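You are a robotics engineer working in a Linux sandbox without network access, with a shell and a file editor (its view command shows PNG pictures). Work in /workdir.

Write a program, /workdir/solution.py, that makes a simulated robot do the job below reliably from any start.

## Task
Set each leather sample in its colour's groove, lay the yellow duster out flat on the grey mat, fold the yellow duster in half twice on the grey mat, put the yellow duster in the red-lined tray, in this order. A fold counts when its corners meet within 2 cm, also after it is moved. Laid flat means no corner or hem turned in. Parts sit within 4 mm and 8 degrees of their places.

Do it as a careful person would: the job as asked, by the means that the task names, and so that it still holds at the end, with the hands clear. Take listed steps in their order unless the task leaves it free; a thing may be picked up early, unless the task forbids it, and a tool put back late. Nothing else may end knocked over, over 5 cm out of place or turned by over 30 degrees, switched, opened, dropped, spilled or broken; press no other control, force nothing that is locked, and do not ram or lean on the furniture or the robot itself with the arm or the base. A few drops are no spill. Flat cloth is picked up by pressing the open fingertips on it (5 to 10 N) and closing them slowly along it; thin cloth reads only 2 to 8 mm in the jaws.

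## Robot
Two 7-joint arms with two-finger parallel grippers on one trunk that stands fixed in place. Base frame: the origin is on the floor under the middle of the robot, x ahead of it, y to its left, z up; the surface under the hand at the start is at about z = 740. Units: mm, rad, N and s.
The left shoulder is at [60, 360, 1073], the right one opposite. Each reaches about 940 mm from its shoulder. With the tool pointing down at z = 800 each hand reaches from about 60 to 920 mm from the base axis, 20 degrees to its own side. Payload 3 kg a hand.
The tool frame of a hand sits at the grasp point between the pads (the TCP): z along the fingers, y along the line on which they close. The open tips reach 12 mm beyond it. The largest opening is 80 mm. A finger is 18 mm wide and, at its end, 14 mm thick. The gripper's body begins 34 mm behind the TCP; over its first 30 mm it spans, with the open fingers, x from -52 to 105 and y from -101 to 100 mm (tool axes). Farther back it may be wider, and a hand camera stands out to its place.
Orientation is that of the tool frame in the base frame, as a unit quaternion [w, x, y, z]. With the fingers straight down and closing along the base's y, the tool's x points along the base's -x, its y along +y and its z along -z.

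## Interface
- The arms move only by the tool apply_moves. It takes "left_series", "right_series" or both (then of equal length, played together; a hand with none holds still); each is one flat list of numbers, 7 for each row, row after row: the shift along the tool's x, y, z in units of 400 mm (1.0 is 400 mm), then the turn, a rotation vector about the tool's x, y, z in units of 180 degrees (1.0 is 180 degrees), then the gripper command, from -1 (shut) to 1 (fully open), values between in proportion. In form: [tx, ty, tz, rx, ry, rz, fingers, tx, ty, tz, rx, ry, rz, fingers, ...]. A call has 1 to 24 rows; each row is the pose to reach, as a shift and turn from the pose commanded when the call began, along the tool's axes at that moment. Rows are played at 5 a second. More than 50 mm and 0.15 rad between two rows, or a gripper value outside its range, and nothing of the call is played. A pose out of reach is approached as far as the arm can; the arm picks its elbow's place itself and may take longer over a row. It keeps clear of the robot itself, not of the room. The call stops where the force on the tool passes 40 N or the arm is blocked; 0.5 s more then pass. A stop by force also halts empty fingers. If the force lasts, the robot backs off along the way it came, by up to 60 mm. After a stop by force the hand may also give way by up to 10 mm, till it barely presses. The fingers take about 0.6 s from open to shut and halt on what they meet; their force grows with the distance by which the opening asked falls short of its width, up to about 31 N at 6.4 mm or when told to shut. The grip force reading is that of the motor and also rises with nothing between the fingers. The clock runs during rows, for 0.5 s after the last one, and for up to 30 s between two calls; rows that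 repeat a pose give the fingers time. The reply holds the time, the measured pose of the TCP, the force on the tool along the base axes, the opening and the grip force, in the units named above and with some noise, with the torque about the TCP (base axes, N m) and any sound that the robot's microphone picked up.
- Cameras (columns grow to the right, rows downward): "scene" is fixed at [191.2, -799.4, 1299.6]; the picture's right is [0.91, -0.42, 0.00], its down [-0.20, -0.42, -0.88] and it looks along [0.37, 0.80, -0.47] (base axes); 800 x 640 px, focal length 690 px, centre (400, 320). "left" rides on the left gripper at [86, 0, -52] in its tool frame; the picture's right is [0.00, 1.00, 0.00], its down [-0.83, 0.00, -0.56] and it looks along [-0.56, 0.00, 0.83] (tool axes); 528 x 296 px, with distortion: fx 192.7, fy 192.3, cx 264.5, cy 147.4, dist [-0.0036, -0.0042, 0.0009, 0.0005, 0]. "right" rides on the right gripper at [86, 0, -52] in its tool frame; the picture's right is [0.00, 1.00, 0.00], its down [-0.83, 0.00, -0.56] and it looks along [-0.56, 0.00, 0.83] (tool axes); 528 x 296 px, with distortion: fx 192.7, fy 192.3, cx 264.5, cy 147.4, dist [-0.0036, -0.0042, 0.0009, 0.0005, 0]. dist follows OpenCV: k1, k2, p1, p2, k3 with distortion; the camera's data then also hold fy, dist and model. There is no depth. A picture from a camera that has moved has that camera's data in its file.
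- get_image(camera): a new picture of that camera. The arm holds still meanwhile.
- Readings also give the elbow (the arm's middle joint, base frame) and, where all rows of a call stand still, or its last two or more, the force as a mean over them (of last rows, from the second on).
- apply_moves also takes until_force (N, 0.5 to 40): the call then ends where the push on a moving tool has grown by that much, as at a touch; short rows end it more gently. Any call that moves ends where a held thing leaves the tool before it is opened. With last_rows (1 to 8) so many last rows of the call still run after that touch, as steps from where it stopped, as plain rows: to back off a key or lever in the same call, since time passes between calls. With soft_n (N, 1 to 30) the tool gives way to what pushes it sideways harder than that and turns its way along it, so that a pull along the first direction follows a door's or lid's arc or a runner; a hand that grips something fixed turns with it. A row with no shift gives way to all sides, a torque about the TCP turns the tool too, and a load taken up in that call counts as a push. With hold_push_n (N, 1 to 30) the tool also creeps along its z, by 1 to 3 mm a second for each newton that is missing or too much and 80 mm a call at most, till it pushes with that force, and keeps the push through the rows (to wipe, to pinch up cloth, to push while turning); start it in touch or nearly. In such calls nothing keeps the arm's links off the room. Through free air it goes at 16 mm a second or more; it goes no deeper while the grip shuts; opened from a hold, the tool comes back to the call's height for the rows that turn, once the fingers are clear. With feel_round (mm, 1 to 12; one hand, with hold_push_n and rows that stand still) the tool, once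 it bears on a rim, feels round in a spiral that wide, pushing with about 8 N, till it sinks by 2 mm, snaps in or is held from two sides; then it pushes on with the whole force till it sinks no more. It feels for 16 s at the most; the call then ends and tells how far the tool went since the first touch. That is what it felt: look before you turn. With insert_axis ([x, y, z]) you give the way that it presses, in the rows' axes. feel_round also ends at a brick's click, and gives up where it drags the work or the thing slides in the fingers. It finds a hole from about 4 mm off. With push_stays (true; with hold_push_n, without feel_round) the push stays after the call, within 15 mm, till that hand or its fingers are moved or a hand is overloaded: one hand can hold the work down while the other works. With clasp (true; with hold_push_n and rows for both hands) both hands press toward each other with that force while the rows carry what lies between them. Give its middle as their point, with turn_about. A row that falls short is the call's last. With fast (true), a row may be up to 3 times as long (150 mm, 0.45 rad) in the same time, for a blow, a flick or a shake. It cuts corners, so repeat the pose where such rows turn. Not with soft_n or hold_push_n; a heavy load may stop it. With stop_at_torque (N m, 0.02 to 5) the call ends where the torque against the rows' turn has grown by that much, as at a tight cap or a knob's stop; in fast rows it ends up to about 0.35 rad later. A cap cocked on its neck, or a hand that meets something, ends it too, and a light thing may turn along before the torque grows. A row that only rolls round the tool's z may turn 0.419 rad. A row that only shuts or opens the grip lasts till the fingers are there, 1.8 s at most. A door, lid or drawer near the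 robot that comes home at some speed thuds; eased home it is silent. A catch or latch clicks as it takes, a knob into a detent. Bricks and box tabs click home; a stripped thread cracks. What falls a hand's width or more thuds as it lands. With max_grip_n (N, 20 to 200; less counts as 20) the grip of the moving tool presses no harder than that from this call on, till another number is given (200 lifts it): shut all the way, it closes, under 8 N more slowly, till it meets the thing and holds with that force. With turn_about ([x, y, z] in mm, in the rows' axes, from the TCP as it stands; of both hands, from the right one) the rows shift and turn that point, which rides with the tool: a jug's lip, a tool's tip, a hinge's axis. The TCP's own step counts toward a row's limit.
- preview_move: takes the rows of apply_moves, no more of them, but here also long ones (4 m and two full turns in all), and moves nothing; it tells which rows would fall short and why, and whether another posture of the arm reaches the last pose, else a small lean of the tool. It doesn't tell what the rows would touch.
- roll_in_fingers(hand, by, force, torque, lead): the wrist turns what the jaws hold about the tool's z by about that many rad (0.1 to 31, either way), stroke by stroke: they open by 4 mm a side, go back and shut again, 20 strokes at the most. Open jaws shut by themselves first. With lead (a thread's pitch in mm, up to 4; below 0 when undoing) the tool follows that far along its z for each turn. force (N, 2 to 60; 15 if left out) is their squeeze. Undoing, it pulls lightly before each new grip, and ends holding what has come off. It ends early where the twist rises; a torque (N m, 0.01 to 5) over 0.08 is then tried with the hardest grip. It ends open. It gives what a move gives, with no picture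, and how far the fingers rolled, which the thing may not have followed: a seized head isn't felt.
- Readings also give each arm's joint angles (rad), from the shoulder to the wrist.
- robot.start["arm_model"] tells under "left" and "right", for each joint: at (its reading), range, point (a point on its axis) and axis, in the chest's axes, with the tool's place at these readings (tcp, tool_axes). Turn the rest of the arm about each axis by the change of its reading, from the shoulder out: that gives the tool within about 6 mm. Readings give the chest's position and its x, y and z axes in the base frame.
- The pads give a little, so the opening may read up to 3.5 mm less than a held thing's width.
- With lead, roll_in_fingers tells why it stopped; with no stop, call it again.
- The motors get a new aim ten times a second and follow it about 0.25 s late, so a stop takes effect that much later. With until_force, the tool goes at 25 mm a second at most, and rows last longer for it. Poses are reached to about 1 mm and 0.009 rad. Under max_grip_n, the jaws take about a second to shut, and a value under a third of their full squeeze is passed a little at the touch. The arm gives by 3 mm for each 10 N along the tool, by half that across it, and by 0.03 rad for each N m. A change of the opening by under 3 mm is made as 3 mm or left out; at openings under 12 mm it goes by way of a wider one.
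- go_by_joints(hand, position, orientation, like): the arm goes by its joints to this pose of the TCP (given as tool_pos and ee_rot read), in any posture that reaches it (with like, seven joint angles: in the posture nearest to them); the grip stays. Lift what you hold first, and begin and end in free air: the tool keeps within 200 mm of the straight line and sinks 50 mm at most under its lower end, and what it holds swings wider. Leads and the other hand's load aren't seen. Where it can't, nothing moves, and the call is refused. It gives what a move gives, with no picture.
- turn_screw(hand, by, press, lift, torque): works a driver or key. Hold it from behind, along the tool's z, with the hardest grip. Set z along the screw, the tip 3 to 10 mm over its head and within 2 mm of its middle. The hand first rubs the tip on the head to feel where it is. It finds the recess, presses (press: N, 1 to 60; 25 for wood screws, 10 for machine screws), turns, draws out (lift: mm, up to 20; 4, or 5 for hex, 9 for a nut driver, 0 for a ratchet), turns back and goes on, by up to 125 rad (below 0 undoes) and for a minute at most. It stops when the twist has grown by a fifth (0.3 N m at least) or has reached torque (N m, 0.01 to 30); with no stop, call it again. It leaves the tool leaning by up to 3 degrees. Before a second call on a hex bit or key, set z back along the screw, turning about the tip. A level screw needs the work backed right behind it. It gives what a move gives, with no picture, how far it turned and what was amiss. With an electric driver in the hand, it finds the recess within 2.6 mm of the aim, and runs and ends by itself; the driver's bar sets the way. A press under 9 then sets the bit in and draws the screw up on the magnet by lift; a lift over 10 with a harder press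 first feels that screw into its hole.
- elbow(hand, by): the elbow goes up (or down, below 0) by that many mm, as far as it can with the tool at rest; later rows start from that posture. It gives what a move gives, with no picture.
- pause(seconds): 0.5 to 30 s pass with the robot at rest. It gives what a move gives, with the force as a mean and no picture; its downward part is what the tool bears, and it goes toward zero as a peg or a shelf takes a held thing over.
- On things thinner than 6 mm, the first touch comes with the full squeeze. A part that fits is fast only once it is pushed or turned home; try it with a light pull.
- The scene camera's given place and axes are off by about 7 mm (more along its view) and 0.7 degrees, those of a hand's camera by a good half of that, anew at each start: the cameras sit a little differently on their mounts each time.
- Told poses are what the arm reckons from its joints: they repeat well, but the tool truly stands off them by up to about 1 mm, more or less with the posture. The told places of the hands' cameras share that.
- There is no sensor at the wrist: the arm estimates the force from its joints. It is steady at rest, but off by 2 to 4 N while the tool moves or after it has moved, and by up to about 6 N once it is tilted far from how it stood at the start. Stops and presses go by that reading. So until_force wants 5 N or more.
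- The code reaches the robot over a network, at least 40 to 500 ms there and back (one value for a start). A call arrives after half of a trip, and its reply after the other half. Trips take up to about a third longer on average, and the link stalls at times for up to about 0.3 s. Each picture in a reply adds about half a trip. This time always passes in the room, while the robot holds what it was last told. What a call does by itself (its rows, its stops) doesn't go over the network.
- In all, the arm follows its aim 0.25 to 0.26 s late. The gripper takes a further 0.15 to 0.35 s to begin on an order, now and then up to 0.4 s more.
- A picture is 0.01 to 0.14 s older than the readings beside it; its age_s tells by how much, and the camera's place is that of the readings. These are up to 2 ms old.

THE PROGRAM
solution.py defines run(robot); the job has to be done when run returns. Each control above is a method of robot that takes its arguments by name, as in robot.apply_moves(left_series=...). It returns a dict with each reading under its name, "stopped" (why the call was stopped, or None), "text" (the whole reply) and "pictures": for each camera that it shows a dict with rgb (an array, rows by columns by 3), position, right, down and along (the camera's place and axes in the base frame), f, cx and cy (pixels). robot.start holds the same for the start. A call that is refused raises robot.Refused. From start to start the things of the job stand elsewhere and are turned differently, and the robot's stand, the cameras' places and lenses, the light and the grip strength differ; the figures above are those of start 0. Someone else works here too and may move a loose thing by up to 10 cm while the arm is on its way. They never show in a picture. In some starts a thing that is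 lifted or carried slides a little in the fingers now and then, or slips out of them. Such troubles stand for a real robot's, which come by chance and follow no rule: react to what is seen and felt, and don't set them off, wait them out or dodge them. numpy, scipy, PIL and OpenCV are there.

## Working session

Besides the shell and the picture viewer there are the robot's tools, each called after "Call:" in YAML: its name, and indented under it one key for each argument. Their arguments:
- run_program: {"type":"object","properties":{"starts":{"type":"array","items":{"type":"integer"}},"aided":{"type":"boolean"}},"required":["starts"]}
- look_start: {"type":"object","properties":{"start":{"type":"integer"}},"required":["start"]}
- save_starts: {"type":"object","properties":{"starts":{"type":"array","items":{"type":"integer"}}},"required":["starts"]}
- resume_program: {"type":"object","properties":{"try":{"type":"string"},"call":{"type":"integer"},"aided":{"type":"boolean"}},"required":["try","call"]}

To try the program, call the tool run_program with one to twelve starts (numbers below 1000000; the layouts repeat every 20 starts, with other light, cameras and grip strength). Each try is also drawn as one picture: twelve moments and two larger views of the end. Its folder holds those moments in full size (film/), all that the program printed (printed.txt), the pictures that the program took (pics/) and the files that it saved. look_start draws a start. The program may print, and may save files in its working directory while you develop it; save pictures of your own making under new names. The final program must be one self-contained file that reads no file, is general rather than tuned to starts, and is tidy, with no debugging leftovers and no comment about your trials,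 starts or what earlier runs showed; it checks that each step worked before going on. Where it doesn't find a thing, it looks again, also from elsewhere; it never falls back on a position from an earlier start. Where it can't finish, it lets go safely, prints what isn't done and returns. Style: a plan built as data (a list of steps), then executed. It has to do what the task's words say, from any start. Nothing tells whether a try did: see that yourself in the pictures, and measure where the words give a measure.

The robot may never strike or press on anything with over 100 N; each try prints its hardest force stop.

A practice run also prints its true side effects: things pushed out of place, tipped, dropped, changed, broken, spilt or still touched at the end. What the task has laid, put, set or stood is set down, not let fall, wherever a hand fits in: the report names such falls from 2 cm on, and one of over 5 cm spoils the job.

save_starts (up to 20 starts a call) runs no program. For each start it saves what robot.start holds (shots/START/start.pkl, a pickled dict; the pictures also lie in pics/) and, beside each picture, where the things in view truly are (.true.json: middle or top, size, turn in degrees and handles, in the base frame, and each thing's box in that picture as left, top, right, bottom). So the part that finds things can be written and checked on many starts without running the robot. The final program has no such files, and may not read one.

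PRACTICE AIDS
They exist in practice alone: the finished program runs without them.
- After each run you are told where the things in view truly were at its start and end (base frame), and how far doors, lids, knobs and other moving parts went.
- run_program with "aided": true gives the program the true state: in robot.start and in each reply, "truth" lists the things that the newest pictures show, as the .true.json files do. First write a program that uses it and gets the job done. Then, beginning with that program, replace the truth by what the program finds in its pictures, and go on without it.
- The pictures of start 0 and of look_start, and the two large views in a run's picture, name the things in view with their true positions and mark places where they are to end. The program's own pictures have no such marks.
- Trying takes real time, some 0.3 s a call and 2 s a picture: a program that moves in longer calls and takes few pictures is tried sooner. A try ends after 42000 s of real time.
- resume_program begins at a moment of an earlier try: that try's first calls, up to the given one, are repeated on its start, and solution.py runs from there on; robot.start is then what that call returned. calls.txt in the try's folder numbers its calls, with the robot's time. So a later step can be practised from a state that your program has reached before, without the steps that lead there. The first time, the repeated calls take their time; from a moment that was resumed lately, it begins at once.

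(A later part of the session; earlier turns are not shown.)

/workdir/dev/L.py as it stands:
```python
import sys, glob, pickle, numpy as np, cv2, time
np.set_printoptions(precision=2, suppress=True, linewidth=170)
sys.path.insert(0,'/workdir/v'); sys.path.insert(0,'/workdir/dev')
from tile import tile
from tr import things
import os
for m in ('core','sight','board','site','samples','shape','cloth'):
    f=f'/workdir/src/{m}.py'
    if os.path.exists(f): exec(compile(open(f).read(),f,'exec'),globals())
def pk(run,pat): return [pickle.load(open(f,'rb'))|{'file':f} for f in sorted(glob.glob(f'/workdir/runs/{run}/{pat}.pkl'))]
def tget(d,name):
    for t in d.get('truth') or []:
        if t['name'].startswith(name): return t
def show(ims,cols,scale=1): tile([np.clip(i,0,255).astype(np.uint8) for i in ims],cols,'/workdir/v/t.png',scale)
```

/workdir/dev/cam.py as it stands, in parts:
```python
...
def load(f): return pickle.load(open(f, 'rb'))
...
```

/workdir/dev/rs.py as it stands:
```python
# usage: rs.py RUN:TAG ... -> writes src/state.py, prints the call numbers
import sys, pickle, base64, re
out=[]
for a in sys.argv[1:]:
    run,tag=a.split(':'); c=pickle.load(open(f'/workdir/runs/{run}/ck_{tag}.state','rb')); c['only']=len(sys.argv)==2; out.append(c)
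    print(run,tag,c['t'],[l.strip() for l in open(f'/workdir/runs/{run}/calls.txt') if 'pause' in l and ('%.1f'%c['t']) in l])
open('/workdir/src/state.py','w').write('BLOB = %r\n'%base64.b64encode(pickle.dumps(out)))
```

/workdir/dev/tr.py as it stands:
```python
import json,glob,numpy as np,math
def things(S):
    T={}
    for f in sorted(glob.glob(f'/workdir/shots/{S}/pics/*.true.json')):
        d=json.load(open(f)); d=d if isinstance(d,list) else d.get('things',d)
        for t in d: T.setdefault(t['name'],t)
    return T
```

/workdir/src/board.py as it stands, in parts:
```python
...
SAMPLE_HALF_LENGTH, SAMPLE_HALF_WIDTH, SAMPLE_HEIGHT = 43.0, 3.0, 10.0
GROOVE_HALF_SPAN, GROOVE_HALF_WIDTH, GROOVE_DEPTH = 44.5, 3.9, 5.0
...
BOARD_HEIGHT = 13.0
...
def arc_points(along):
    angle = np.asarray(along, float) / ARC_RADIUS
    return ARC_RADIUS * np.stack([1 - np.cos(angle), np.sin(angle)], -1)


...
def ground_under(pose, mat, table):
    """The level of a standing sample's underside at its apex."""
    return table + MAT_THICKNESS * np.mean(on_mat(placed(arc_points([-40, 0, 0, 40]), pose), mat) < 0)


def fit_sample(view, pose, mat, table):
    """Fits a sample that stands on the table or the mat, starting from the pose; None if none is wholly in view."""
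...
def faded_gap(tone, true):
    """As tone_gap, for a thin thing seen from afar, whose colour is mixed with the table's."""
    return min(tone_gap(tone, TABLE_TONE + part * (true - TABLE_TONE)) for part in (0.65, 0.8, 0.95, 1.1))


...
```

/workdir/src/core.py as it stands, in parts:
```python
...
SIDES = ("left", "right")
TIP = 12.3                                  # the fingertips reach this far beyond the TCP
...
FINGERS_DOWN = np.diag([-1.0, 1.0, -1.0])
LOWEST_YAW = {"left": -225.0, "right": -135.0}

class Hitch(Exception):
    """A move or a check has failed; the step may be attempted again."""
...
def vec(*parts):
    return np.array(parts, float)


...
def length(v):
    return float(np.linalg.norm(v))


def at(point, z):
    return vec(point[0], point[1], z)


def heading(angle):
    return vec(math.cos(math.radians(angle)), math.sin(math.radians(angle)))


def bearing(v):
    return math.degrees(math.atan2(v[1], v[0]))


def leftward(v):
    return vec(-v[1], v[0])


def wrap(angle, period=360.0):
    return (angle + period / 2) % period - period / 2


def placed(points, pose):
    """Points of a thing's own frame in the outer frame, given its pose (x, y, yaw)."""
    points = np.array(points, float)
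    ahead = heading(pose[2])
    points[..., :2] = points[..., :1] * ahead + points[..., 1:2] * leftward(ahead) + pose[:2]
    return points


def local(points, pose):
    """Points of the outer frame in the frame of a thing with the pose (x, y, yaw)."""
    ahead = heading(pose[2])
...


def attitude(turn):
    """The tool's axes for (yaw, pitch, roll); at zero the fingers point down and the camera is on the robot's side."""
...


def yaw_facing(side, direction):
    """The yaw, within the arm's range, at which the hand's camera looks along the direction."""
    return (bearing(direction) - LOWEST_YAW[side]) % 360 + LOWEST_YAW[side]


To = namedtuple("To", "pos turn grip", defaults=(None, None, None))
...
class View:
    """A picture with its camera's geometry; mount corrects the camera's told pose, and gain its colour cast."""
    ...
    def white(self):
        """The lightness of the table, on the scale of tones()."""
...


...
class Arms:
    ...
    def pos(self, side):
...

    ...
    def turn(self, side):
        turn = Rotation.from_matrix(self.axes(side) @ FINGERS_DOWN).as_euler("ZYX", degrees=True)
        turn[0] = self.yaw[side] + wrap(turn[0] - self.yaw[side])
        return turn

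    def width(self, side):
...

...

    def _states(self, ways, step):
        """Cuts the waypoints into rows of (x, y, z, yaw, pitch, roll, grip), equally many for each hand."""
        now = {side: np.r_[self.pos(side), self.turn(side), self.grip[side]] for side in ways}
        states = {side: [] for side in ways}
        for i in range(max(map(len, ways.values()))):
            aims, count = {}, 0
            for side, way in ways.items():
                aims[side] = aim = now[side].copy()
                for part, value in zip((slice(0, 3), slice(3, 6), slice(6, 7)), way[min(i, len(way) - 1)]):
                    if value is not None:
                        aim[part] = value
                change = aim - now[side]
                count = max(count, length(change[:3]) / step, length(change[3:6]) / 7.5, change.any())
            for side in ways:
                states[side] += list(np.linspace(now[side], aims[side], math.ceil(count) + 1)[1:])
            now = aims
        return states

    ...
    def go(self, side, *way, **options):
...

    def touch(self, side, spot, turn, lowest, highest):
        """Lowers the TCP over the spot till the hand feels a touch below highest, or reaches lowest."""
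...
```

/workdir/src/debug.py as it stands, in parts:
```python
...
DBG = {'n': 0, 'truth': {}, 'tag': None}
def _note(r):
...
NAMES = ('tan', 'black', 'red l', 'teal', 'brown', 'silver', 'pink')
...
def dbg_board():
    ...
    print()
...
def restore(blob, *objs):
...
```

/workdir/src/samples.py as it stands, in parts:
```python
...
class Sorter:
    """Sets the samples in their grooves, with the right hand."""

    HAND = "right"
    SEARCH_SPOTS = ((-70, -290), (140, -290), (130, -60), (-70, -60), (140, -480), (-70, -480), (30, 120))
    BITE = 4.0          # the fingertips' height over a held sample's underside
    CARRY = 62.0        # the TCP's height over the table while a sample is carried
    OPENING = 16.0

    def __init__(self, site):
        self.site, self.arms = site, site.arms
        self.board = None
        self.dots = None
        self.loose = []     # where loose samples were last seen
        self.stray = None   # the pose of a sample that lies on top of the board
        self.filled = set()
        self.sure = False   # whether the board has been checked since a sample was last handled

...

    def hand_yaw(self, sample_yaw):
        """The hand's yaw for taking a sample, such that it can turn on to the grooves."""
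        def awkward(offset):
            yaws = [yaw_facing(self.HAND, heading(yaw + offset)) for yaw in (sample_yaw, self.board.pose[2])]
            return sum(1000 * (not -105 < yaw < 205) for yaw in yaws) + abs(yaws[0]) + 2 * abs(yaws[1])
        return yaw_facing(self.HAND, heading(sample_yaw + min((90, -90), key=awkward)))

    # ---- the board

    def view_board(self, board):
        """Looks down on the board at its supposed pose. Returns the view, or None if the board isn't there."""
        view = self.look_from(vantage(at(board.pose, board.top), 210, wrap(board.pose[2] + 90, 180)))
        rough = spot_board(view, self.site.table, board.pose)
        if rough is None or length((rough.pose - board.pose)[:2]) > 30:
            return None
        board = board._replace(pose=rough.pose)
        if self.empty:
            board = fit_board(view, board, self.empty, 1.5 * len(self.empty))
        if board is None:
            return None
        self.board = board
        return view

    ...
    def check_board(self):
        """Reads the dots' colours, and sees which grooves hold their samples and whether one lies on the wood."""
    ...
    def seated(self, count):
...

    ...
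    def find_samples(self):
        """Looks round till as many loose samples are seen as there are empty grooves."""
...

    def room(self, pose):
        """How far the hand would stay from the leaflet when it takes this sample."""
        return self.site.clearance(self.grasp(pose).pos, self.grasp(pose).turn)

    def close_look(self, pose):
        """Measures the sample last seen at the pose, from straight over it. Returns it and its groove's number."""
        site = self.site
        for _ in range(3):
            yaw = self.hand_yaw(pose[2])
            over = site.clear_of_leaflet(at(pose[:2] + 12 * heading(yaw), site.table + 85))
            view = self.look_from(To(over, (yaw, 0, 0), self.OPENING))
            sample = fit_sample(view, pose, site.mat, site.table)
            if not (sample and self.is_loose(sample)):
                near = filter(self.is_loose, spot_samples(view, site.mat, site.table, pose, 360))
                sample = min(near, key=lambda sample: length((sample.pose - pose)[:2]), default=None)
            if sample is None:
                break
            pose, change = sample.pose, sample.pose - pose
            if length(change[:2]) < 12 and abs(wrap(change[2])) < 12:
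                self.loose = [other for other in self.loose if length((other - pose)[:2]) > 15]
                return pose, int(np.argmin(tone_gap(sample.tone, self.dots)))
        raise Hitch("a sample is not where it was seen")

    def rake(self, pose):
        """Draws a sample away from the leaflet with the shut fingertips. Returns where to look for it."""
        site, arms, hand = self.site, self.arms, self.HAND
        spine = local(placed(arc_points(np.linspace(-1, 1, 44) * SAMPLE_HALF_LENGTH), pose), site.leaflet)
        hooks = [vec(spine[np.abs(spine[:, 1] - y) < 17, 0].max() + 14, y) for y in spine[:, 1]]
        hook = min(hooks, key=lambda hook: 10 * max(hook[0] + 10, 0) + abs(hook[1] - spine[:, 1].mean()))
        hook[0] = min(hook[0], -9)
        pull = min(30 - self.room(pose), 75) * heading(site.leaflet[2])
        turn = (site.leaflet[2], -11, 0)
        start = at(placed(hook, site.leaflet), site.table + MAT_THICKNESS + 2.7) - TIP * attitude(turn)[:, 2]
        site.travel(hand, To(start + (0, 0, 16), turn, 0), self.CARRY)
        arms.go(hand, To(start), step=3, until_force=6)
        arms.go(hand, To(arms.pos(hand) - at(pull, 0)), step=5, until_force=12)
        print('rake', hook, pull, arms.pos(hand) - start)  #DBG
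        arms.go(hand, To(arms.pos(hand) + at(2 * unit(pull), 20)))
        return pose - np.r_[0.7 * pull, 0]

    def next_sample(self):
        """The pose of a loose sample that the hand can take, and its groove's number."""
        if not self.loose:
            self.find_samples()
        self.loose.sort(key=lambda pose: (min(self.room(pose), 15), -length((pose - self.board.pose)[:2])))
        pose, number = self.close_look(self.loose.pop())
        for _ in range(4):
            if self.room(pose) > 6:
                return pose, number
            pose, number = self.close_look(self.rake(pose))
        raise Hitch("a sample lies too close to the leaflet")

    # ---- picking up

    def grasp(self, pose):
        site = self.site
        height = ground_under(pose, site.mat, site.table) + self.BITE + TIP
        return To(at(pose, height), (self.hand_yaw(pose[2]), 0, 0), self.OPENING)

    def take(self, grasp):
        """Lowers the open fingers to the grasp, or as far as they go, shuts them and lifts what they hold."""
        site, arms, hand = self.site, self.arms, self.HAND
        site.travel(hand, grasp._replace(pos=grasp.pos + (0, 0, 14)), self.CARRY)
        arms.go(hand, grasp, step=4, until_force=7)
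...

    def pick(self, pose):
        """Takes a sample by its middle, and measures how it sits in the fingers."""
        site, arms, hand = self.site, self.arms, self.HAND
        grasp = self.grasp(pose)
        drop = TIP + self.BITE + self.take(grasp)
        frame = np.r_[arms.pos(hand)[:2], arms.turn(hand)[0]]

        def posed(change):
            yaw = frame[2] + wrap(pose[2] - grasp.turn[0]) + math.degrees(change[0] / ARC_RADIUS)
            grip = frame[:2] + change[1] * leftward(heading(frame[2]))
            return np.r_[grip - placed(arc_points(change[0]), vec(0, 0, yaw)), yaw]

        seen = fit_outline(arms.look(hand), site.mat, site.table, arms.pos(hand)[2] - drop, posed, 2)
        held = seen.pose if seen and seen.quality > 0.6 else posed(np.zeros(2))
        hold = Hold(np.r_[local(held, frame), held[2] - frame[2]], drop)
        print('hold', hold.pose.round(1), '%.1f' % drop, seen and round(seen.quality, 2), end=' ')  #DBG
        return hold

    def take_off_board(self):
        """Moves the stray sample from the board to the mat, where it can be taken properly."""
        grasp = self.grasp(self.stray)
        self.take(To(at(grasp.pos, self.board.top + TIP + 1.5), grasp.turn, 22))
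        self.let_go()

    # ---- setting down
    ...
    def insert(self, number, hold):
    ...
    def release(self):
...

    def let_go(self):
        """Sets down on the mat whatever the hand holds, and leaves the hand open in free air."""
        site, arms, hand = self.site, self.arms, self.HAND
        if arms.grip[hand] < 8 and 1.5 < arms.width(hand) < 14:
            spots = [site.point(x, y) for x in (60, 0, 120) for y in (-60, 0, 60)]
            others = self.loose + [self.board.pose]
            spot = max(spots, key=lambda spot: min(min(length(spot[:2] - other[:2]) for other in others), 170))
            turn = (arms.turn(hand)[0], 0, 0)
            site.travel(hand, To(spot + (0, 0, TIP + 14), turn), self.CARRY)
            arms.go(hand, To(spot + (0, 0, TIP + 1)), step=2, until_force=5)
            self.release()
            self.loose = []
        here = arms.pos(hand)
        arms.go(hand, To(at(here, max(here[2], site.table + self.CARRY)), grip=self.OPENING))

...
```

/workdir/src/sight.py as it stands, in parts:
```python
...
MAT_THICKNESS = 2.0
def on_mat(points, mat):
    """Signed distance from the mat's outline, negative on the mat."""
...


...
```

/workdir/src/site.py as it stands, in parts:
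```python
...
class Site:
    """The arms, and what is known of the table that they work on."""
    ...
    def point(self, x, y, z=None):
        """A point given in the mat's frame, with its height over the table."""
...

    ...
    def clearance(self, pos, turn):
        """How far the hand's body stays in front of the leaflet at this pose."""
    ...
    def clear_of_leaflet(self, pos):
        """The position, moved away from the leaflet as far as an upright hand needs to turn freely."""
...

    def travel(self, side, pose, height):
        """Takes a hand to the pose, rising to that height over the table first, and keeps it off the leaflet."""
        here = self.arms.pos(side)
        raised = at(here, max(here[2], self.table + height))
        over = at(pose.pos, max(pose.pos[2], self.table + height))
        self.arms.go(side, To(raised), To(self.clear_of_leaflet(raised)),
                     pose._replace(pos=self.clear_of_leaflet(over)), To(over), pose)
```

View /workdir/v/t.png

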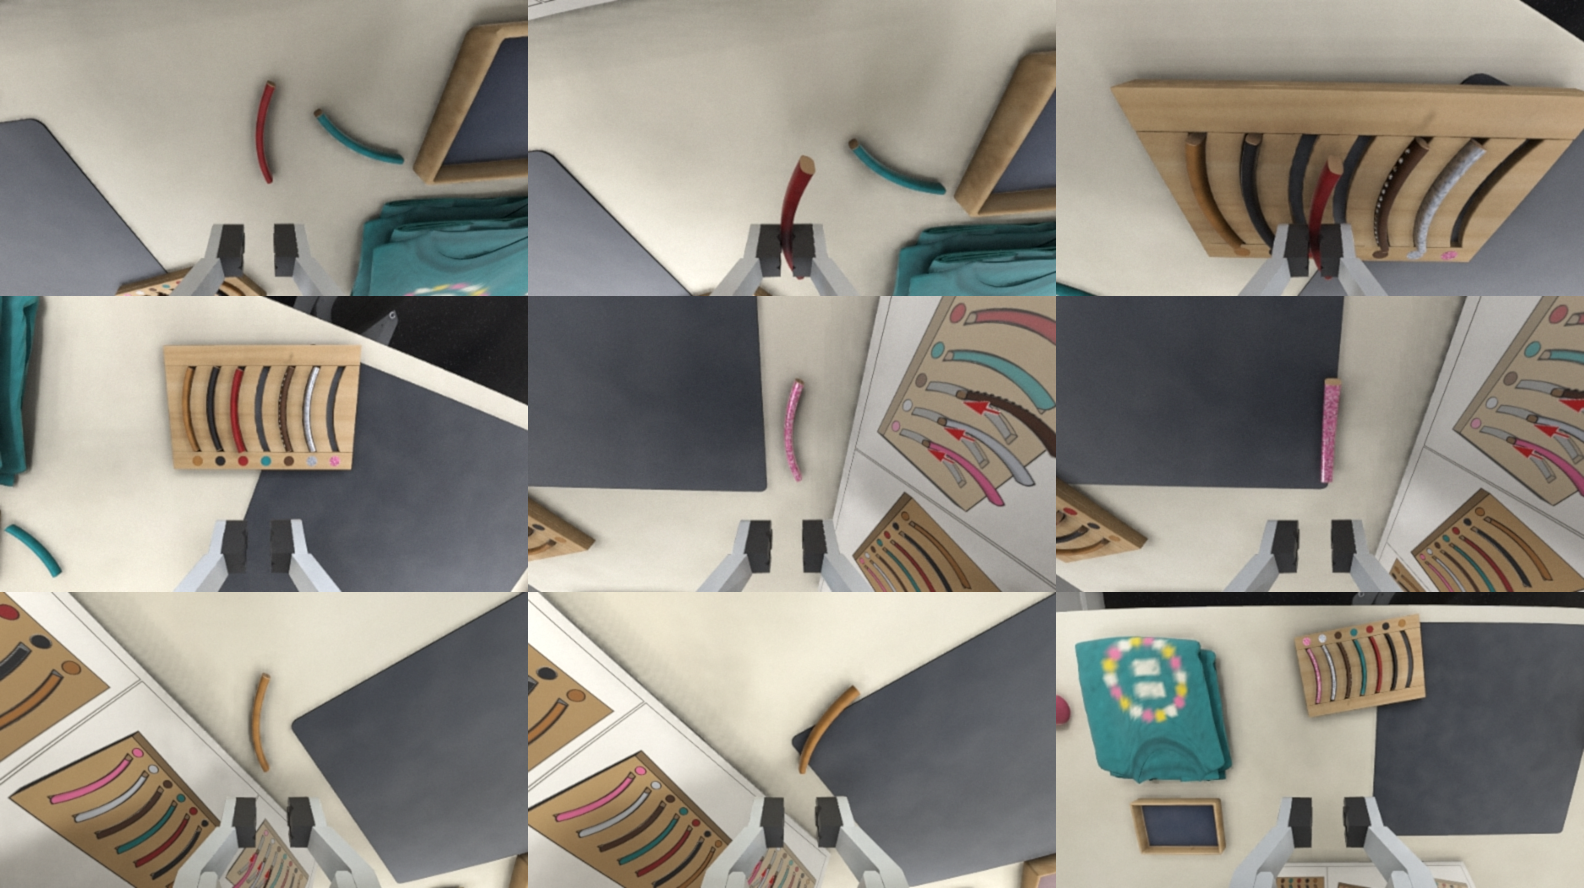

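```bash
cd /workdir/dev; cat > t27.py <<'E'
from L import *
for d in pk('034_start6','0[3-6]*')[6:]: print(d['file'].split('/')[-1][:14], d['reading']['right_tool_pos'], d['reading']['right_joint angles'], d['reading']['right_elbow'][2])
for r in sorted(glob.glob('/workdir/runs/03[1-4]*')):
    D=pk(r.split('/')[-1],'0*'); print(r[-12:], [round(max(abs(d['reading'][s+'_joint angles'][2]) for d in D),2) for s in SIDES], [min(d['reading'][s+'_elbow'][2] for d in D) for s in SIDES])
E
python3 t27.py
```

```text
036_r_pick.pkl [644.1, -480.7, 801.8] [0.6, 0.808, -0.82, 1.976, 0.874, 0.752, -0.469] 1251.1
037_r_aim.pkl [343.9, -298.3, 786.4] [1.154, 0.202, -0.644, 2.92, 1.101, 0.138, -0.731] 1368.9
038_r_view_boa [405.1, -307.9, 882.3] [1.84, 0.164, -1.665, 2.602, 0.188, 0.969, -0.171] 1386.0
039_r_close_lo [678.8, -314.9, 823.4] [0.977, 0.949, -1.002, 1.868, 1.002, 0.941, 1.126] 1220.9
040_r_close_lo [647.5, -313.2, 824.3] [1.058, 0.895, -1.028, 1.997, 1.028, 0.888, 1.087] 1238.0
041_r_close_lo [678.2, -286.5, 825.0] [0.728, 0.709, -0.642, 1.897, 0.611, 0.745, -1.25] 1270.0
042_r_close_lo [650.7, -287.3, 825.0] [0.759, 0.637, -0.642, 2.018, 0.604, 0.677, -1.264] 1287.9
043_r_find_sam [456.4, -379.6, 1001.3] [1.199, -0.344, -1.19, 2.344, -0.29, 1.358, 0.22] 1380.8
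044_r_find_sam [666.5, -380.2, 999.0] [0.679, 0.737, -0.972, 1.477, 0.478, 1.639, -0.349] 1276.0
045_r_find_sam [656.4, -150.9, 1000.5] [0.908, 0.761, -0.887, 1.361, 0.595, 1.689, 0.005] 1265.9
046_r_find_sam [455.4, -151.3, 999.9] [1.539, 0.003, -1.119, 2.217, 0.168, 1.299, 0.34] 1388.9
047_r_close_lo [535.4, 107.6, 825.0] [1.417, 0.873, -0.745, 1.693, 0.731, 0.88, 0.417] 1229.8
048_r_find_sam [457.0, -380.3, 999.2] [1.253, -0.393, -1.239, 2.346, -0.333, 1.361, 0.25] 1375.3
049_r_find_sam [667.4, -380.8, 999.6] [2.375, -0.764, -2.121, 1.471, -0.539, 1.665, 0.311] 1271.0
050_r_find_sam [655.6, -151.9, 1000.2] [2.745, -0.846, -2.107, 1.368, -0.482, 1.655, 0.637] 1251.1
051_r_find_sam [456.5, -150.2, 1000.2] [2.037, -0.403, -1.538, 2.215, -0.201, 1.299, 0.661] 1365.0
052_r_close_lo [532.3, 86.3, 838.0] [2.857, -1.621, -1.593, 1.705, -1.6, 1.553, 1.562] 1055.0
053_r_find_sam [456.0, -381.0, 999.8] [1.653, -1.435, -1.29, 2.243, -0.974, 1.974, 0.881] 1139.1
054_r_find_sam [665.4, -379.3, 999.7] [2.229, -1.318, -1.497, 1.419, -1.11, 2.023, 0.588] 1158.0
055_r_find_sam [656.3, -152.1, 1000.5] [2.621, -1.326, -1.52, 1.316, -1.038, 1.946, 0.885] 1152.9
056_r_close_lo [531.1, 90.5, 837.9] [2.857, -1.696, -1.543, 1.733, -1.717, 1.606, -1.833] 1036.0
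057_r_find_sam [456.7, -380.1, 1000.3] [1.597, -1.241, -1.326, 2.262, -0.883, 1.833, 0.789] 1194.0
058_r_find_sam [665.3, -380.6, 1000.3] [2.22, -1.187, -1.621, 1.435, -0.981, 1.923, 0.534] 1188.0
059_r_find_sam [657.7, -150.0, 999.4] [2.63, -1.196, -1.669, 1.321, -0.894, 1.85, 0.838] 1180.8
060_r_find_sam [455.0, -150.9, 1000.6] [2.152, -1.215, -1.403, 2.152, -0.813, 1.667, 1.189] 1196.2
061_r_find_sam [667.1, -570.3, 997.2] [2.087, -1.22, -1.648, 1.236, -1.134, 2.014, 0.197] 1176.0
062_r_find_sam [455.8, -570.7, 1000.8] [1.358, -1.264, -1.356, 2.105, -1.049, 1.965, 0.386] 1184.8
063_r_find_sam [556.7, 30.6, 1000.4] [2.861, -1.232, -1.618, 1.415, -0.862, 1.745, 1.155] 1174.1
064_r_close_lo [644.4, -278.5, 825.2] [2.11, -1.374, -1.768, 1.955, -1.452, 1.314, 0.356] 1119.1
065_r_pick.pkl [638.2, -281.4, 801.9] [2.108, -1.381, -1.81, 1.972, -1.492, 1.281, 0.367] 1113.0
066_r_aim.pkl [359.8, -253.5, 801.7] [1.646, -1.248, -1.785, 2.813, -1.665, 1.197, -1.763] 1157.1
s/031_start0 [0.35, 0.51] [1141.1, 1204.0]
/031_start13 [0.5, 0.5] [1257.0, 1315.0]
/031_start17 [0.35, 0.44] [1147.9, 1219.9]
s/031_start6 [0.54, 2.36] [1208.9, 1255.0]
s/032_start1 [0.49, 0.98] [1276.2, 1129.9]
/032_start13 [0.52, 1.78] [1288.1, 1205.0]
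/032_start17 [0.5, 0.88] [1261.1, 1126.9]
s/032_start6 [0.55, 0.44] [1270.2, 1251.0]
/033_start11 [0.47, 0.56] [1265.0, 1241.1]
/033_start17 [0.5, 2.2] [1259.0, 1138.1]
/033_start19 [0.46, 0.94] [1288.9, 1185.9]
s/033_start6 [0.55, 1.99] [1269.2, 1229.1]
/034_start17 [0.5, 0.59] [1258.0, 1130.1]
s/034_start4 [0.38, 0.57] [1184.9, 1256.0]
s/034_start6 [0.55, 2.12] [1269.2, 1036.0]
s/034_start8 [0.35, 0.61] [1190.1, 1152.0]
```

```bash
cd /workdir/src; python3 - <<'E'
import re
s=open('core.py').read()
s=s.replace('''def yaw_facing(side, direction):''','''def turn_of(axes, yaw):
    """The (yaw, pitch, roll) of the tool's axes, with the yaw nearest to the given one."""
    turn = Rotation.from_matrix(axes @ FINGERS_DOWN).as_euler("ZYX", degrees=True)
    turn[0] = yaw + wrap(turn[0] - yaw)
    return turn


def leaning(turn, direction, angle):
    """The turn of a hand that leans by the angle, with its wrist toward the level direction."""
    lean = Rotation.from_rotvec(angle * at(leftward(direction), 0), degrees=True).as_matrix()
    return turn_of(lean @ attitude(turn), turn[0])


def yaw_facing(side, direction):''')
s=s.replace('''        turn = Rotation.from_matrix(self.axes(side) @ FINGERS_DOWN).as_euler("ZYX", degrees=True)
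        turn[0] = self.yaw[side] + wrap(turn[0] - self.yaw[side])
        return turn
''','''        return turn_of(self.axes(side), self.yaw[side])
''')
s=s.replace('''    def _states(self, ways, step):''','''    def untwist(self, side, limit=0.7):
        """Brings the elbow back over the arm if it has wandered; the hand must be well clear of things."""
        joints = self.reading[side + "_joint angles"]
        if abs(joints[2]) > limit:
            offset = self.pos(side)[:2] - SHOULDERS[side]
            swing = math.radians(bearing(offset))
            upright = [swing, (length(offset) - 450) / 350, 0, joints[3], 0, 1.0, swing - math.radians(self.yaw[side])]
            try:
                self.reading = self.robot.go_by_joints(hand=side, position=self.reading[side + "_tool_pos"],
                                                       orientation=self.reading[side + "_ee_rot"], like=upright)
            except self.robot.Refused:
                self.reading = self.robot.elbow(hand=side, by=200)
            print('untwist', joints, self.reading[side + "_joint angles"], self.reading['stopped'])  #DBG

    def _states(self, ways, step):''')
s=s.replace('''LOWEST_YAW =''','''SHOULDERS = {"left": (60.0, 360.0), "right": (60.0, -360.0)}
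LOWEST_YAW =''')
open('core.py','w').write(s)
s=open('site.py').read()
s=s.replace('''To(over), pose)
''','''To(over), pose)
        if pose.pos[2] > self.table + 130:
            self.arms.untwist(side)
''')
open('site.py','w').write(s)

s=open('samples.py').read()
a=s.index('    def hand_yaw('); b=s.index('    # ---- the board')
s=s[:a]+'''    def hand_yaw(self, sample_yaw):
        """The hand's yaw for taking a sample, such that the wrist is at ease when it is over the grooves."""
        at_board = 30 + wrap(self.board.pose[2] + 60, 180)
        return yaw_facing(self.HAND, heading(at_board + sample_yaw - self.board.pose[2]))

'''+s[b:]
s=s.replace('''wrap(board.pose[2] + 90, 180)))''','''30 + wrap(board.pose[2] + 60, 180)))''')
a=s.index('    def room('); b=s.index('    def close_look(')
s=s[:a]+'''    def room(self, grasp):
        """How far the hand would stay from the leaflet at this grasp; none if the wrist can't turn that far."""
        return self.site.clearance(grasp.pos, grasp.turn) if -100 < grasp.turn[0] < 195 else -math.inf

'''+s[b:]
s=s.replace('''            yaw = self.hand_yaw(pose[2])
            over =''','''            yaw = 45 + wrap(pose[2] + 45, 180)
            if -100 < self.hand_yaw(pose[2]) < 195:
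                yaw = self.hand_yaw(pose[2])
            over =''')
a=s.index('    def rake('); b=s.index('    def pick(')
s=s[:a]+'''    def rake(self, pose):
        """Draws a sample a little away from the leaflet with the shut fingertips, but never against the mat's edge."""
        site, arms, hand = self.site, self.arms, self.HAND
        spine = placed(arc_points(np.linspace(-1, 1, 44) * SAMPLE_HALF_LENGTH), pose)
        back = -heading(site.leaflet[2])
        pull = min(14 - self.room(self.roomiest_grasp(pose, self.LEANS[-2])), 28)
        while pull > 4 and on_mat(spine + pull * back, site.mat).min() < 12:
            pull -= 2
        if pull <= 4:
            return False
        spine = local(spine, site.leaflet)
        hooks = [vec(spine[np.abs(spine[:, 1] - y) < 17, 0].max() + 14, y) for y in spine[:, 1]]
        hook = min(hooks, key=lambda hook: 10 * max(hook[0] + 7, 0) + abs(hook[1] - spine[:, 1].mean()))
        hook[0] = min(hook[0], -9)
        turn = (site.leaflet[2], -11, 0)
        start = at(placed(hook, site.leaflet), site.table + 4) - TIP * attitude(turn)[:, 2]
        site.travel(hand, To(start + (0, 0, 16), turn, 0), self.CARRY)
        arms.go(hand, To(start), step=3, until_force=6)
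        arms.go(hand, To(arms.pos(hand) + at((pull + 2) * back, 0)), step=4, until_force=12)
        print('rake', hook, pull, arms.pos(hand) - start)  #DBG
        arms.go(hand, To(arms.pos(hand) - at(2 * back, -20)))
        return True

    def fetch(self, pose):
        """Moves a sample that can't be taken as its groove needs it to the mat. Returns where to look for it."""
        grasps = [self.roomiest_grasp(pose, lean) for lean in self.LEANS]
        if self.room(grasps[-2]) < 3 and self.rake(pose):
            return pose
        grasp = next((grasp for grasp in grasps if self.room(grasp) > 3), grasps[-1])
        if self.room(grasp) < -5:
            raise Hitch("a sample lies too close to the leaflet")
        print('fetch', grasp.turn, self.room(grasp), end=' ')  #DBG
        self.take(grasp)
        yaw = 30 if abs(wrap(grasp.turn[0] - self.hand_yaw(pose[2]))) < 90 else -60
        return np.r_[self.set_on_mat((yaw, grasp.turn[1], 0)), pose[2] + yaw - grasp.turn[0]]

    def next_sample(self):
        """The pose of a loose sample that the upright hand can take, and its groove's number."""
        if not self.loose:
            self.find_samples()
        self.loose.sort(key=lambda pose: (min(self.room(self.grasp(pose)), 15), -length((pose - self.board.pose)[:2])))
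        pose = self.loose.pop()
        for _ in range(6):
            pose, number = self.close_look(pose)
            if self.room(self.grasp(pose)) > 6:
                return pose, number
            pose = self.fetch(pose)
        raise Hitch("a sample can't be brought into the open")

    # ---- picking up

    def grasp(self, pose):
        site = self.site
        height = ground_under(pose, site.mat, site.table) + self.BITE + TIP
        return To(at(pose, height), (self.hand_yaw(pose[2]), 0, 0), self.OPENING)

    def roomiest_grasp(self, pose, lean):
        """The better of the two grasps of a sample with the hand leaning away from the leaflet."""
        site, grasps = self.site, []
        away = vec(-1, 0) if site.leaflet is None else -heading(site.leaflet[2])
        shoulder = at(pose, ground_under(pose, site.mat, site.table) + 0.75 * SAMPLE_HEIGHT)
        for offset in (90, -90):
            turn = leaning((yaw_facing(self.HAND, heading(pose[2] + offset)), 0, 0), away, lean)
            axes = attitude(turn)
            tips = shoulder + np.array([(x, y, 0) for x in (-9, 9) for y in (-20, 20)]) @ axes.T
            ground = site.table + MAT_THICKNESS * (on_mat(tips, site.mat) < 2)
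            depth = min(np.min(tips[:, 2] - ground) - 0.4, 0.75 * SAMPLE_HEIGHT - self.BITE)
            grasps.append(To(shoulder + (depth - TIP) * axes[:, 2], turn, 13))
        return max(grasps, key=lambda grasp: min(self.room(grasp), 20) - abs(grasp.turn[0] - 45) / 100)

    def take(self, grasp):
        """Lowers the open fingers to the grasp, or as far as they go, shuts them and lifts what they hold."""
        site, arms, hand = self.site, self.arms, self.HAND
        above = grasp.pos - 14 * attitude(grasp.turn)[:, 2]
        site.travel(hand, grasp._replace(pos=above), self.CARRY)
        arms.go(hand, grasp, step=4, until_force=7)
        short = arms.pos(hand)[2] - grasp.pos[2]
        self.sure = False
        arms.go(hand, To(grip=4), To(grip=0))
        print('took %.1f' % short, arms.width(hand), end=' ')  #DBG
        if not 1.5 < arms.width(hand) < 12:
            raise Hitch("the fingers did not close on the sample")
        lifted = at(above, site.table + self.CARRY)
        arms.go(hand, To(above), To(lifted), To(site.clear_of_leaflet(lifted)), step=20)
        return short

'''+s[b:]
s=s.replace('''        self.take(To(at(grasp.pos, self.board.top + TIP + 1.5), grasp.turn, 22))
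        self.let_go()
''','''        yaw = 45 + wrap(grasp.turn[0] - 45, 180)
        self.take(To(at(grasp.pos, self.board.top + TIP + 1.5), (yaw, 0, 0), 22))
        self.let_go()
''')
a=s.index('    def let_go(')
s=s[:a]+'''    def set_on_mat(self, turn):
        """Sets the held sample on a free spot of the mat, and returns that spot."""
        site, arms, hand = self.site, self.arms, self.HAND
        spots = [site.point(x, y) for x in (60, 0, 120) for y in (-60, 0, 60)]
        others = self.loose + [self.board.pose]
        spot = max(spots, key=lambda spot: min(min(length(spot[:2] - other[:2]) for other in others), 170))
        site.travel(hand, To(spot + (0, 0, TIP + 16), turn), self.CARRY)
        arms.go(hand, To(spot + (0, 0, TIP + 2)), step=2, until_force=5)
        self.release()
        return spot[:2]

    def let_go(self):
        """Sets down on the mat whatever the hand holds, and leaves the hand open in free air."""
        site, arms, hand = self.site, self.arms, self.HAND
        if arms.grip[hand] < 8 and 1.5 < arms.width(hand) < 14:
            self.set_on_mat((arms.turn(hand)[0], 0, 0))
            self.loose = []
        here = arms.pos(hand)
        arms.go(hand, To(at(here, max(here[2], site.table + self.CARRY)), grip=self.OPENING))

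    def press_home(self, number):
        """Presses on both ends of a sample in its groove. Tells whether it then lies at its proper depth."""
        site, arms, hand = self.site, self.arms, self.HAND
        groove, top = self.board.groove(number)
        spot, turn = placed(vec(4.5, 0), groove), (45 + wrap(groove[2] - 45, 180), 0, 0)
        level = top + SAMPLE_HEIGHT - GROOVE_DEPTH + TIP
        site.travel(hand, To(at(spot, level + 9), turn, 50), BOARD_HEIGHT + 28)
        for _ in range(2):
            felt = arms.touch(hand, spot, turn, level - 2.5, level + 7)
            print('%.1f' % (felt[2] - level), end=' ')  #DBG
            if felt[2] < level + 1.5:
                break
            shifts = [placed(vec(x, y), vec(0, 0, groove[2])) for x, y in ((0, 2), (0, -2), (1.5, 0), (-1.5, 0), (0, 0))]
            arms.go(hand, *(To(felt + at(shift, -1.5)) for shift in shifts), To(at(spot, level + 9)), step=2)
        arms.go(hand, To(at(spot, level + 12)))
        return felt[2] < level + 1.5

    def set_next(self):
        """Sets one more sample in its groove, and checks the board."""
        if not self.sure:
            self.check_board()
        if self.stray is not None:
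            self.take_off_board()
        elif self.empty:
            pose, number = self.next_sample()
            print(NAMES[number][:3], 't %.0f' % self.arms.reading['time_s'], end=' ')  #DBG
            self.filled.discard(number)
            self.insert(number, self.pick(pose))
            if not self.press_home(number):
                self.stray = self.board.groove(number)[0]
                self.filled.discard(number)
                self.take_off_board()
        self.check_board()
'''
s=s.replace('''    OPENING = 16.0
''','''    OPENING = 16.0
    LEANS = (0, 6, 11, 16, 21)
''')
open('samples.py','w').write(s)
E
grep -n "pause" ../runs/034_start17/calls.txt | head -8;  grep -n "pause" ../runs/034_start6/calls.txt; python3 ../dev/rs.py 034_start17:s5 034_start6:s5
cat > x3.py <<'E'
def run(robot):
    _note(robot.start)
    site = Site(robot); so = Sorter(site)
    restore(BLOB, site, so); a = site.arms
    print(a.reading['right_joint angles'], a.yaw)
    a.untwist('right')
    for n in sorted(so.filled): so.press_home(n)
    so.check_board(); dbg_board()
    for n in range(3):
        if so.seated(7): break
        try: so.set_next()
        except Hitch as e:
            print('HITCH', e); so.let_go()
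    dbg_board()
    print(site.arms.reading['time_s'], _time.time() - _T0)
E
./build.sh core.py sight.py board.py site.py samples.py shape.py debug.py state.py x3.py
```

```text
55:55 113.8 s pause
72:72 144.1 s pause
87:87 173.5 s pause
104:104 203.5 s pause
119:119 230.7 s pause
135:135 264.5 s pause
144:144 285.2 s pause
151:151 302.1 s pause
53:53 104.6 s pause
68:68 129.6 s pause
83:83 159.8 s pause
98:98 190.1 s pause
113:113 221.1 s pause
128:128 248.6 s pause
145:145 288.9 s pause
156:156 310.1 s pause
167:167 333.4 s pause
177:177 357.5 s pause
034_start17 s5 264.5 ['135 264.5 s pause']
034_start6 s5 248.6 ['128 248.6 s pause']
built
```

Call:
resume_program:
  try: "034_start17"
  call: 135
  aided: true

```text
start 17: the program ran to its end; ended at 381 s after 55 calls; force stops 0; side effects: none; picture: runs/035_start17/film.png
truly, at the start (base frame, mm): grooved sample board middle [455.0, -207.0, 748.0], turned 109.0 degrees; tan leather sample middle [721.0, -305.0, 745.0], turned -86.0 degrees; black leather sample middle [648.0, -363.0, 745.0], turned 3.0 degrees; red leather sample middle [727.0, -351.0, 745.0], turned -96.0 degrees; teal leather sample middle [716.0, -422.0, 745.0], turned -35.0 degrees; brown studded leather sample middle [557.0, -373.0, 745.0], turned -47.0 degrees; silver glitter leather sample middle [623.0, -258.0, 745.0], turned -69.0 degrees; pink glitter leather sample middle [785.0, -119.0, 745.0], turned 3.0 degrees; yellow duster middle [738.0, 325.0, 758.0], its own corners [[808.0, 362.0, 741.0], [824.0, 292.0, 745.0], [664.0, 362.0, 741.0], [753.0, 414.0, 741.0]], 22% lying open; grey mat top [567.0, 10.0, 742.0], turned 90.0 degrees; cloth tray top [481.0, 327.0, 744.0], turned -85.0 degrees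; red-lined tray middle [481.0, 327.0, 752.0], turned -85.0 degrees; folded teal t-shirt middle [523.0, -552.0, 771.0], turned -89.0 degrees; folded teal t-shirt middle [526.0, -548.0, 750.0], turned -91.0 degrees
truly, at the end (base frame, mm): grooved sample board middle [455.0, -207.0, 748.0], turned 109.0 degrees; tan leather sample middle [480.0, -278.0, 754.0], turned 110.0 degrees; black leather sample middle [472.0, -254.0, 754.0], turned 110.0 degrees; red leather sample middle [464.0, -230.0, 754.0], turned 110.0 degrees; teal leather sample middle [456.0, -207.0, 755.0], turned 109.0 degrees; brown studded leather sample middle [447.0, -184.0, 755.0], turned 109.0 degrees; silver glitter leather sample middle [439.0, -159.0, 755.0], turned 110.0 degrees; pink glitter leather sample middle [625.0, -51.0, 747.0], turned -151.0 degrees; yellow duster middle [738.0, 325.0, 758.0], its own corners [[808.0, 362.0, 741.0], [824.0, 292.0, 745.0], [664.0, 362.0, 741.0], [753.0, 414.0, 741.0]], 22% lying open; grey mat top [567.0, 10.0, 742.0], turned 90.0 degrees; cloth tray top [481.0, 327.0, 744.0], turned -85.0 degrees; red-lined tray middle [481.0, 327.0, 752.0], turned -85.0 degrees
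[0.23, 0.302, 0.131, 2.154, -0.03, 1.086, 0.051] {'left': np.float64(0.0), 'right': np.float64(19.159894949354566)}
1.5 1.5 1.6 5.7 1.4 1.0 1.1 0.5 check [0, 1, 2, 3, 4, 5] stray 0.04
tan [-0.9 -0.6] 1.0 1 3.0 | bla [-0.6 -0.8] 1.0 1 3.0 | red [-0.3 -1.1] 1.0 1 4.0 | tea [-0.9 -0.9] 0.0 1 4.0 | bro [-1.2  0.1] 0.0 1 4.0 | sil [-0.  -0.6] 1.0 1 5.0 | pin [ -94.6 -336.7] -106.0 0 -6.0 | 
fetch [ 92.27   0.25 -11.  ] 10.660374099872392 took -0.6 5.8 HITCH a sample is not where it was seen
check [0, 1, 2, 3, 4, 5] stray 0.03
seen 2 4 [ 830.72 -191.08    1.  ]
HITCH a sample is not where it was seen
HITCH a sample is not where it was seen
tan [-0.9 -0.6] 1.0 1 3.0 | bla [-0.6 -0.8] 1.0 1 3.0 | red [-0.3 -1.1] 1.0 1 4.0 | tea [-0.9 -0.9] 0.0 1 4.0 | bro [-1.2  0.1] 0.0 1 4.0 | sil [-0.  -0.6] 1.0 1 5.0 | pin [  21.4 -215.6] 100.0 0 -4.0 | 
380.7 285.91531920433044
```

Call:
resume_program:
  try: "034_start6"
  call: 128
  aided: true

```text
start 6: the program ran to its end; ended at 411 s after 73 calls; force stops 0; side effects: none; picture: runs/036_start6/film.png
truly, at the start (base frame, mm): grooved sample board middle [345.0, -317.0, 748.0], turned -80.0 degrees; tan leather sample middle [697.0, -302.0, 745.0], turned 176.0 degrees; black leather sample middle [543.0, -418.0, 745.0], turned -80.0 degrees; red leather sample middle [642.0, -485.0, 745.0], turned -106.0 degrees; teal leather sample middle [505.0, -327.0, 745.0], turned -99.0 degrees; brown studded leather sample middle [439.0, -485.0, 745.0], turned -79.0 degrees; silver glitter leather sample middle [499.0, -376.0, 745.0], turned -85.0 degrees; pink glitter leather sample middle [604.0, -336.0, 745.0], turned -35.0 degrees; yellow duster middle [638.0, 241.0, 757.0], its own corners [[724.0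, 275.0, 741.0], [723.0, 190.0, 741.0], [563.0, 280.0, 741.0], [645.0, 333.0, 741.0]], 22% lying open; grey mat top [467.0, -90.0, 742.0], turned 90.0 degrees; cloth tray top [387.0, 206.0, 744.0], turned -91.0 degrees; red-lined tray middle [387.0, 206.0, 752.0], turned -91.0 degrees; sample leaflet middle [816.0, -305.0, 873.0], turned -90.0 degrees
truly, at the end (base frame, mm): grooved sample board middle [345.0, -317.0, 748.0], turned -80.0 degrees; tan leather sample middle [532.0, -150.0, 747.0], turned 31.0 degrees; black leather sample middle [337.0, -268.0, 755.0], turned -80.0 degrees; red leather sample middle [341.0, -292.0, 755.0], turned -80.0 degrees; teal leather sample middle [345.0, -317.0, 755.0], turned -80.0 degrees; brown studded leather sample middle [349.0, -342.0, 754.0], turned -80.0 degrees; silver glitter leather sample middle [353.0, -367.0, 754.0], turned -79.0 degrees; pink glitter leather sample middle [358.0, -390.0, 753.0], turned -81.0 degrees; yellow duster middle [638.0, 241.0, 757.0], its own corners [[724.0, 275.0, 741.0], [723.0, 190.0, 741.0], [563.0, 280.0, 741.0], [645.0, 333.0, 741.0]], 22% lying open; grey mat top [467.0, -90.0, 742.0], turned 90.0 degrees; cloth tray top [387.0, 206.0, 744.0], turned -91.0 degrees; red-lined tray middle [387.0, 206.0, 752.0], turned -91.0 degrees
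[1.841, 0.164, -1.665, 2.602, 0.19, 0.969, -0.171] {'left': np.float64(0.0), 'right': np.float64(9.69503885616109)}
untwist [1.841, 0.164, -1.665, 2.602, 0.19, 0.969, -0.171] [0.583, -0.019, -0.433, 2.606, -0.014, 0.955, -0.007] None
0.5 0.5 0.5 0.6 0.7 0.9 check [1, 2, 3, 4, 5, 6] stray 0.02
tan [125.8 353.2] -104.0 0 -6.0 | bla [-0.2  0.6] 0.0 1 4.0 | red [-0.9  0.4] 0.0 1 4.0 | tea [-0.6 -0. ] 0.0 1 4.0 | bro [-0.3 -0.4] 0.0 1 3.0 | sil [ 0.  -0.9] 1.0 1 3.0 | pin [-1.5  0.2] -1.0 1 3.0 | 
rake [-9.    5.79] 21.278742657059027 [-22.72  -0.42   7.33]
rake [-11.21   6.59] 15.310709206263162 [-17.41  -0.22   0.43]
fetch [ 86.45  -1.02 -15.97] 13.398979073837786 took -0.2 6.6 HITCH a sample is not where it was seen
check [1, 2, 3, 4, 5, 6] stray 0.03
seen 0 7 [ 720.17 -306.97    0.  ]
HITCH no loose sample is found
seen 1 3 [ 720.17 -306.97    0.  ]
HITCH a sample is not where it was seen
tan [-52.  209.3] 111.0 0 -4.0 | bla [-0.2  0.6] 0.0 1 4.0 | red [-0.9  0.4] 0.0 1 4.0 | tea [-0.6 -0. ] 0.0 1 4.0 | bro [-0.3 -0.4] 0.0 1 3.0 | sil [ 0.  -0.9] 1.0 1 3.0 | pin [-1.5  0.2] -1.0 1 3.0 | 
410.2 298.5019383430481
```

```bash
cd /workdir/dev; cat > t28.py <<'E'
from L import *
ims=[]
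for run,name,n in (('035_start17','pink',6),('036_start6','tan',0)):
    st=pickle.load(open(f"/workdir/runs/034_{run.split('_')[1]}/ck_s5.state",'rb'))['st']
    mat=st[1]['mat']; table=st[1]['table']; dots=st[2]['dots']
    for d in pk(run,'*close_look'):
        t=tget(d,name); v=View(d,d['mount'],d['gain'])
        if not t: continue
        p=np.r_[placed(vec(-3.5,0),vec(*t['centre'][:2],t['yaw'])),t['yaw']]
        f=fit_sample(v,p,mat,table)
        print(d['file'][-25:], p, f and (f.pose-p, round(f.quality,2), f.tone, dots[n], round(faded_gap(f.tone,dots[n]),2)), round(v.white(),2))
        ims.append(d['rgb'])
show(ims[:9],3)
E
python3 t28.py
```

```text
rt17/001_r_close_look.pkl [ 781.5  -119.18    3.  ] (array([-1.96, -1.59, -0.7 ]), np.float64(0.98), array([-0.21,  0.46,  0.13]), array([-0.24,  0.53,  0.13]), np.float64(0.03)) 5.23
rt17/002_r_close_look.pkl [ 628.06  -49.3  -151.  ] (array([-0.47,  0.24,  0.32]), np.float64(0.74), array([-0.04,  0.39,  0.11]), array([-0.24,  0.53,  0.13]), np.float64(0.12)) 5.19
rt17/008_r_close_look.pkl [ 628.06  -49.3  -151.  ] None 5.22
rt17/009_r_close_look.pkl [ 628.06  -49.3  -151.  ] None 5.32
art6/001_r_close_look.pkl [ 700.49 -302.24  176.  ] (array([0.13, 0.1 , 0.08]), np.float64(0.97), array([-0.71,  0.36,  0.74]), array([-0.66,  0.34,  0.73]), np.float64(0.05)) 5.25
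art6/002_r_close_look.pkl [ 694.5  -301.18  177.  ] (array([ 0.25, -0.22, -0.69]), np.float64(0.97), array([-0.7 ,  0.36,  0.73]), array([-0.66,  0.34,  0.73]), np.float64(0.05)) 5.31
art6/003_r_close_look.pkl [ 678.49 -301.24  176.  ] (array([-0.3 , -0.12,  0.41]), np.float64(0.97), array([-0.68,  0.36,  0.73]), array([-0.66,  0.34,  0.73]), np.float64(0.05)) 5.3
art6/004_r_close_look.pkl [ 678.49 -301.24  176.  ] (array([-0.48, -0.26,  0.28]), np.float64(0.97), array([-0.68,  0.36,  0.73]), array([-0.66,  0.34,  0.73]), np.float64(0.05)) 5.34
art6/005_r_close_look.pkl [ 529.  -151.8   31. ] (array([-0.75,  0.83, -0.7 ]), np.float64(0.71), array([-0.51,  0.34,  0.67]), array([-0.66,  0.34,  0.73]), np.float64(0.07)) 5.16
art6/017_r_close_look.pkl [ 529.  -151.8   31. ] None 5.3
```

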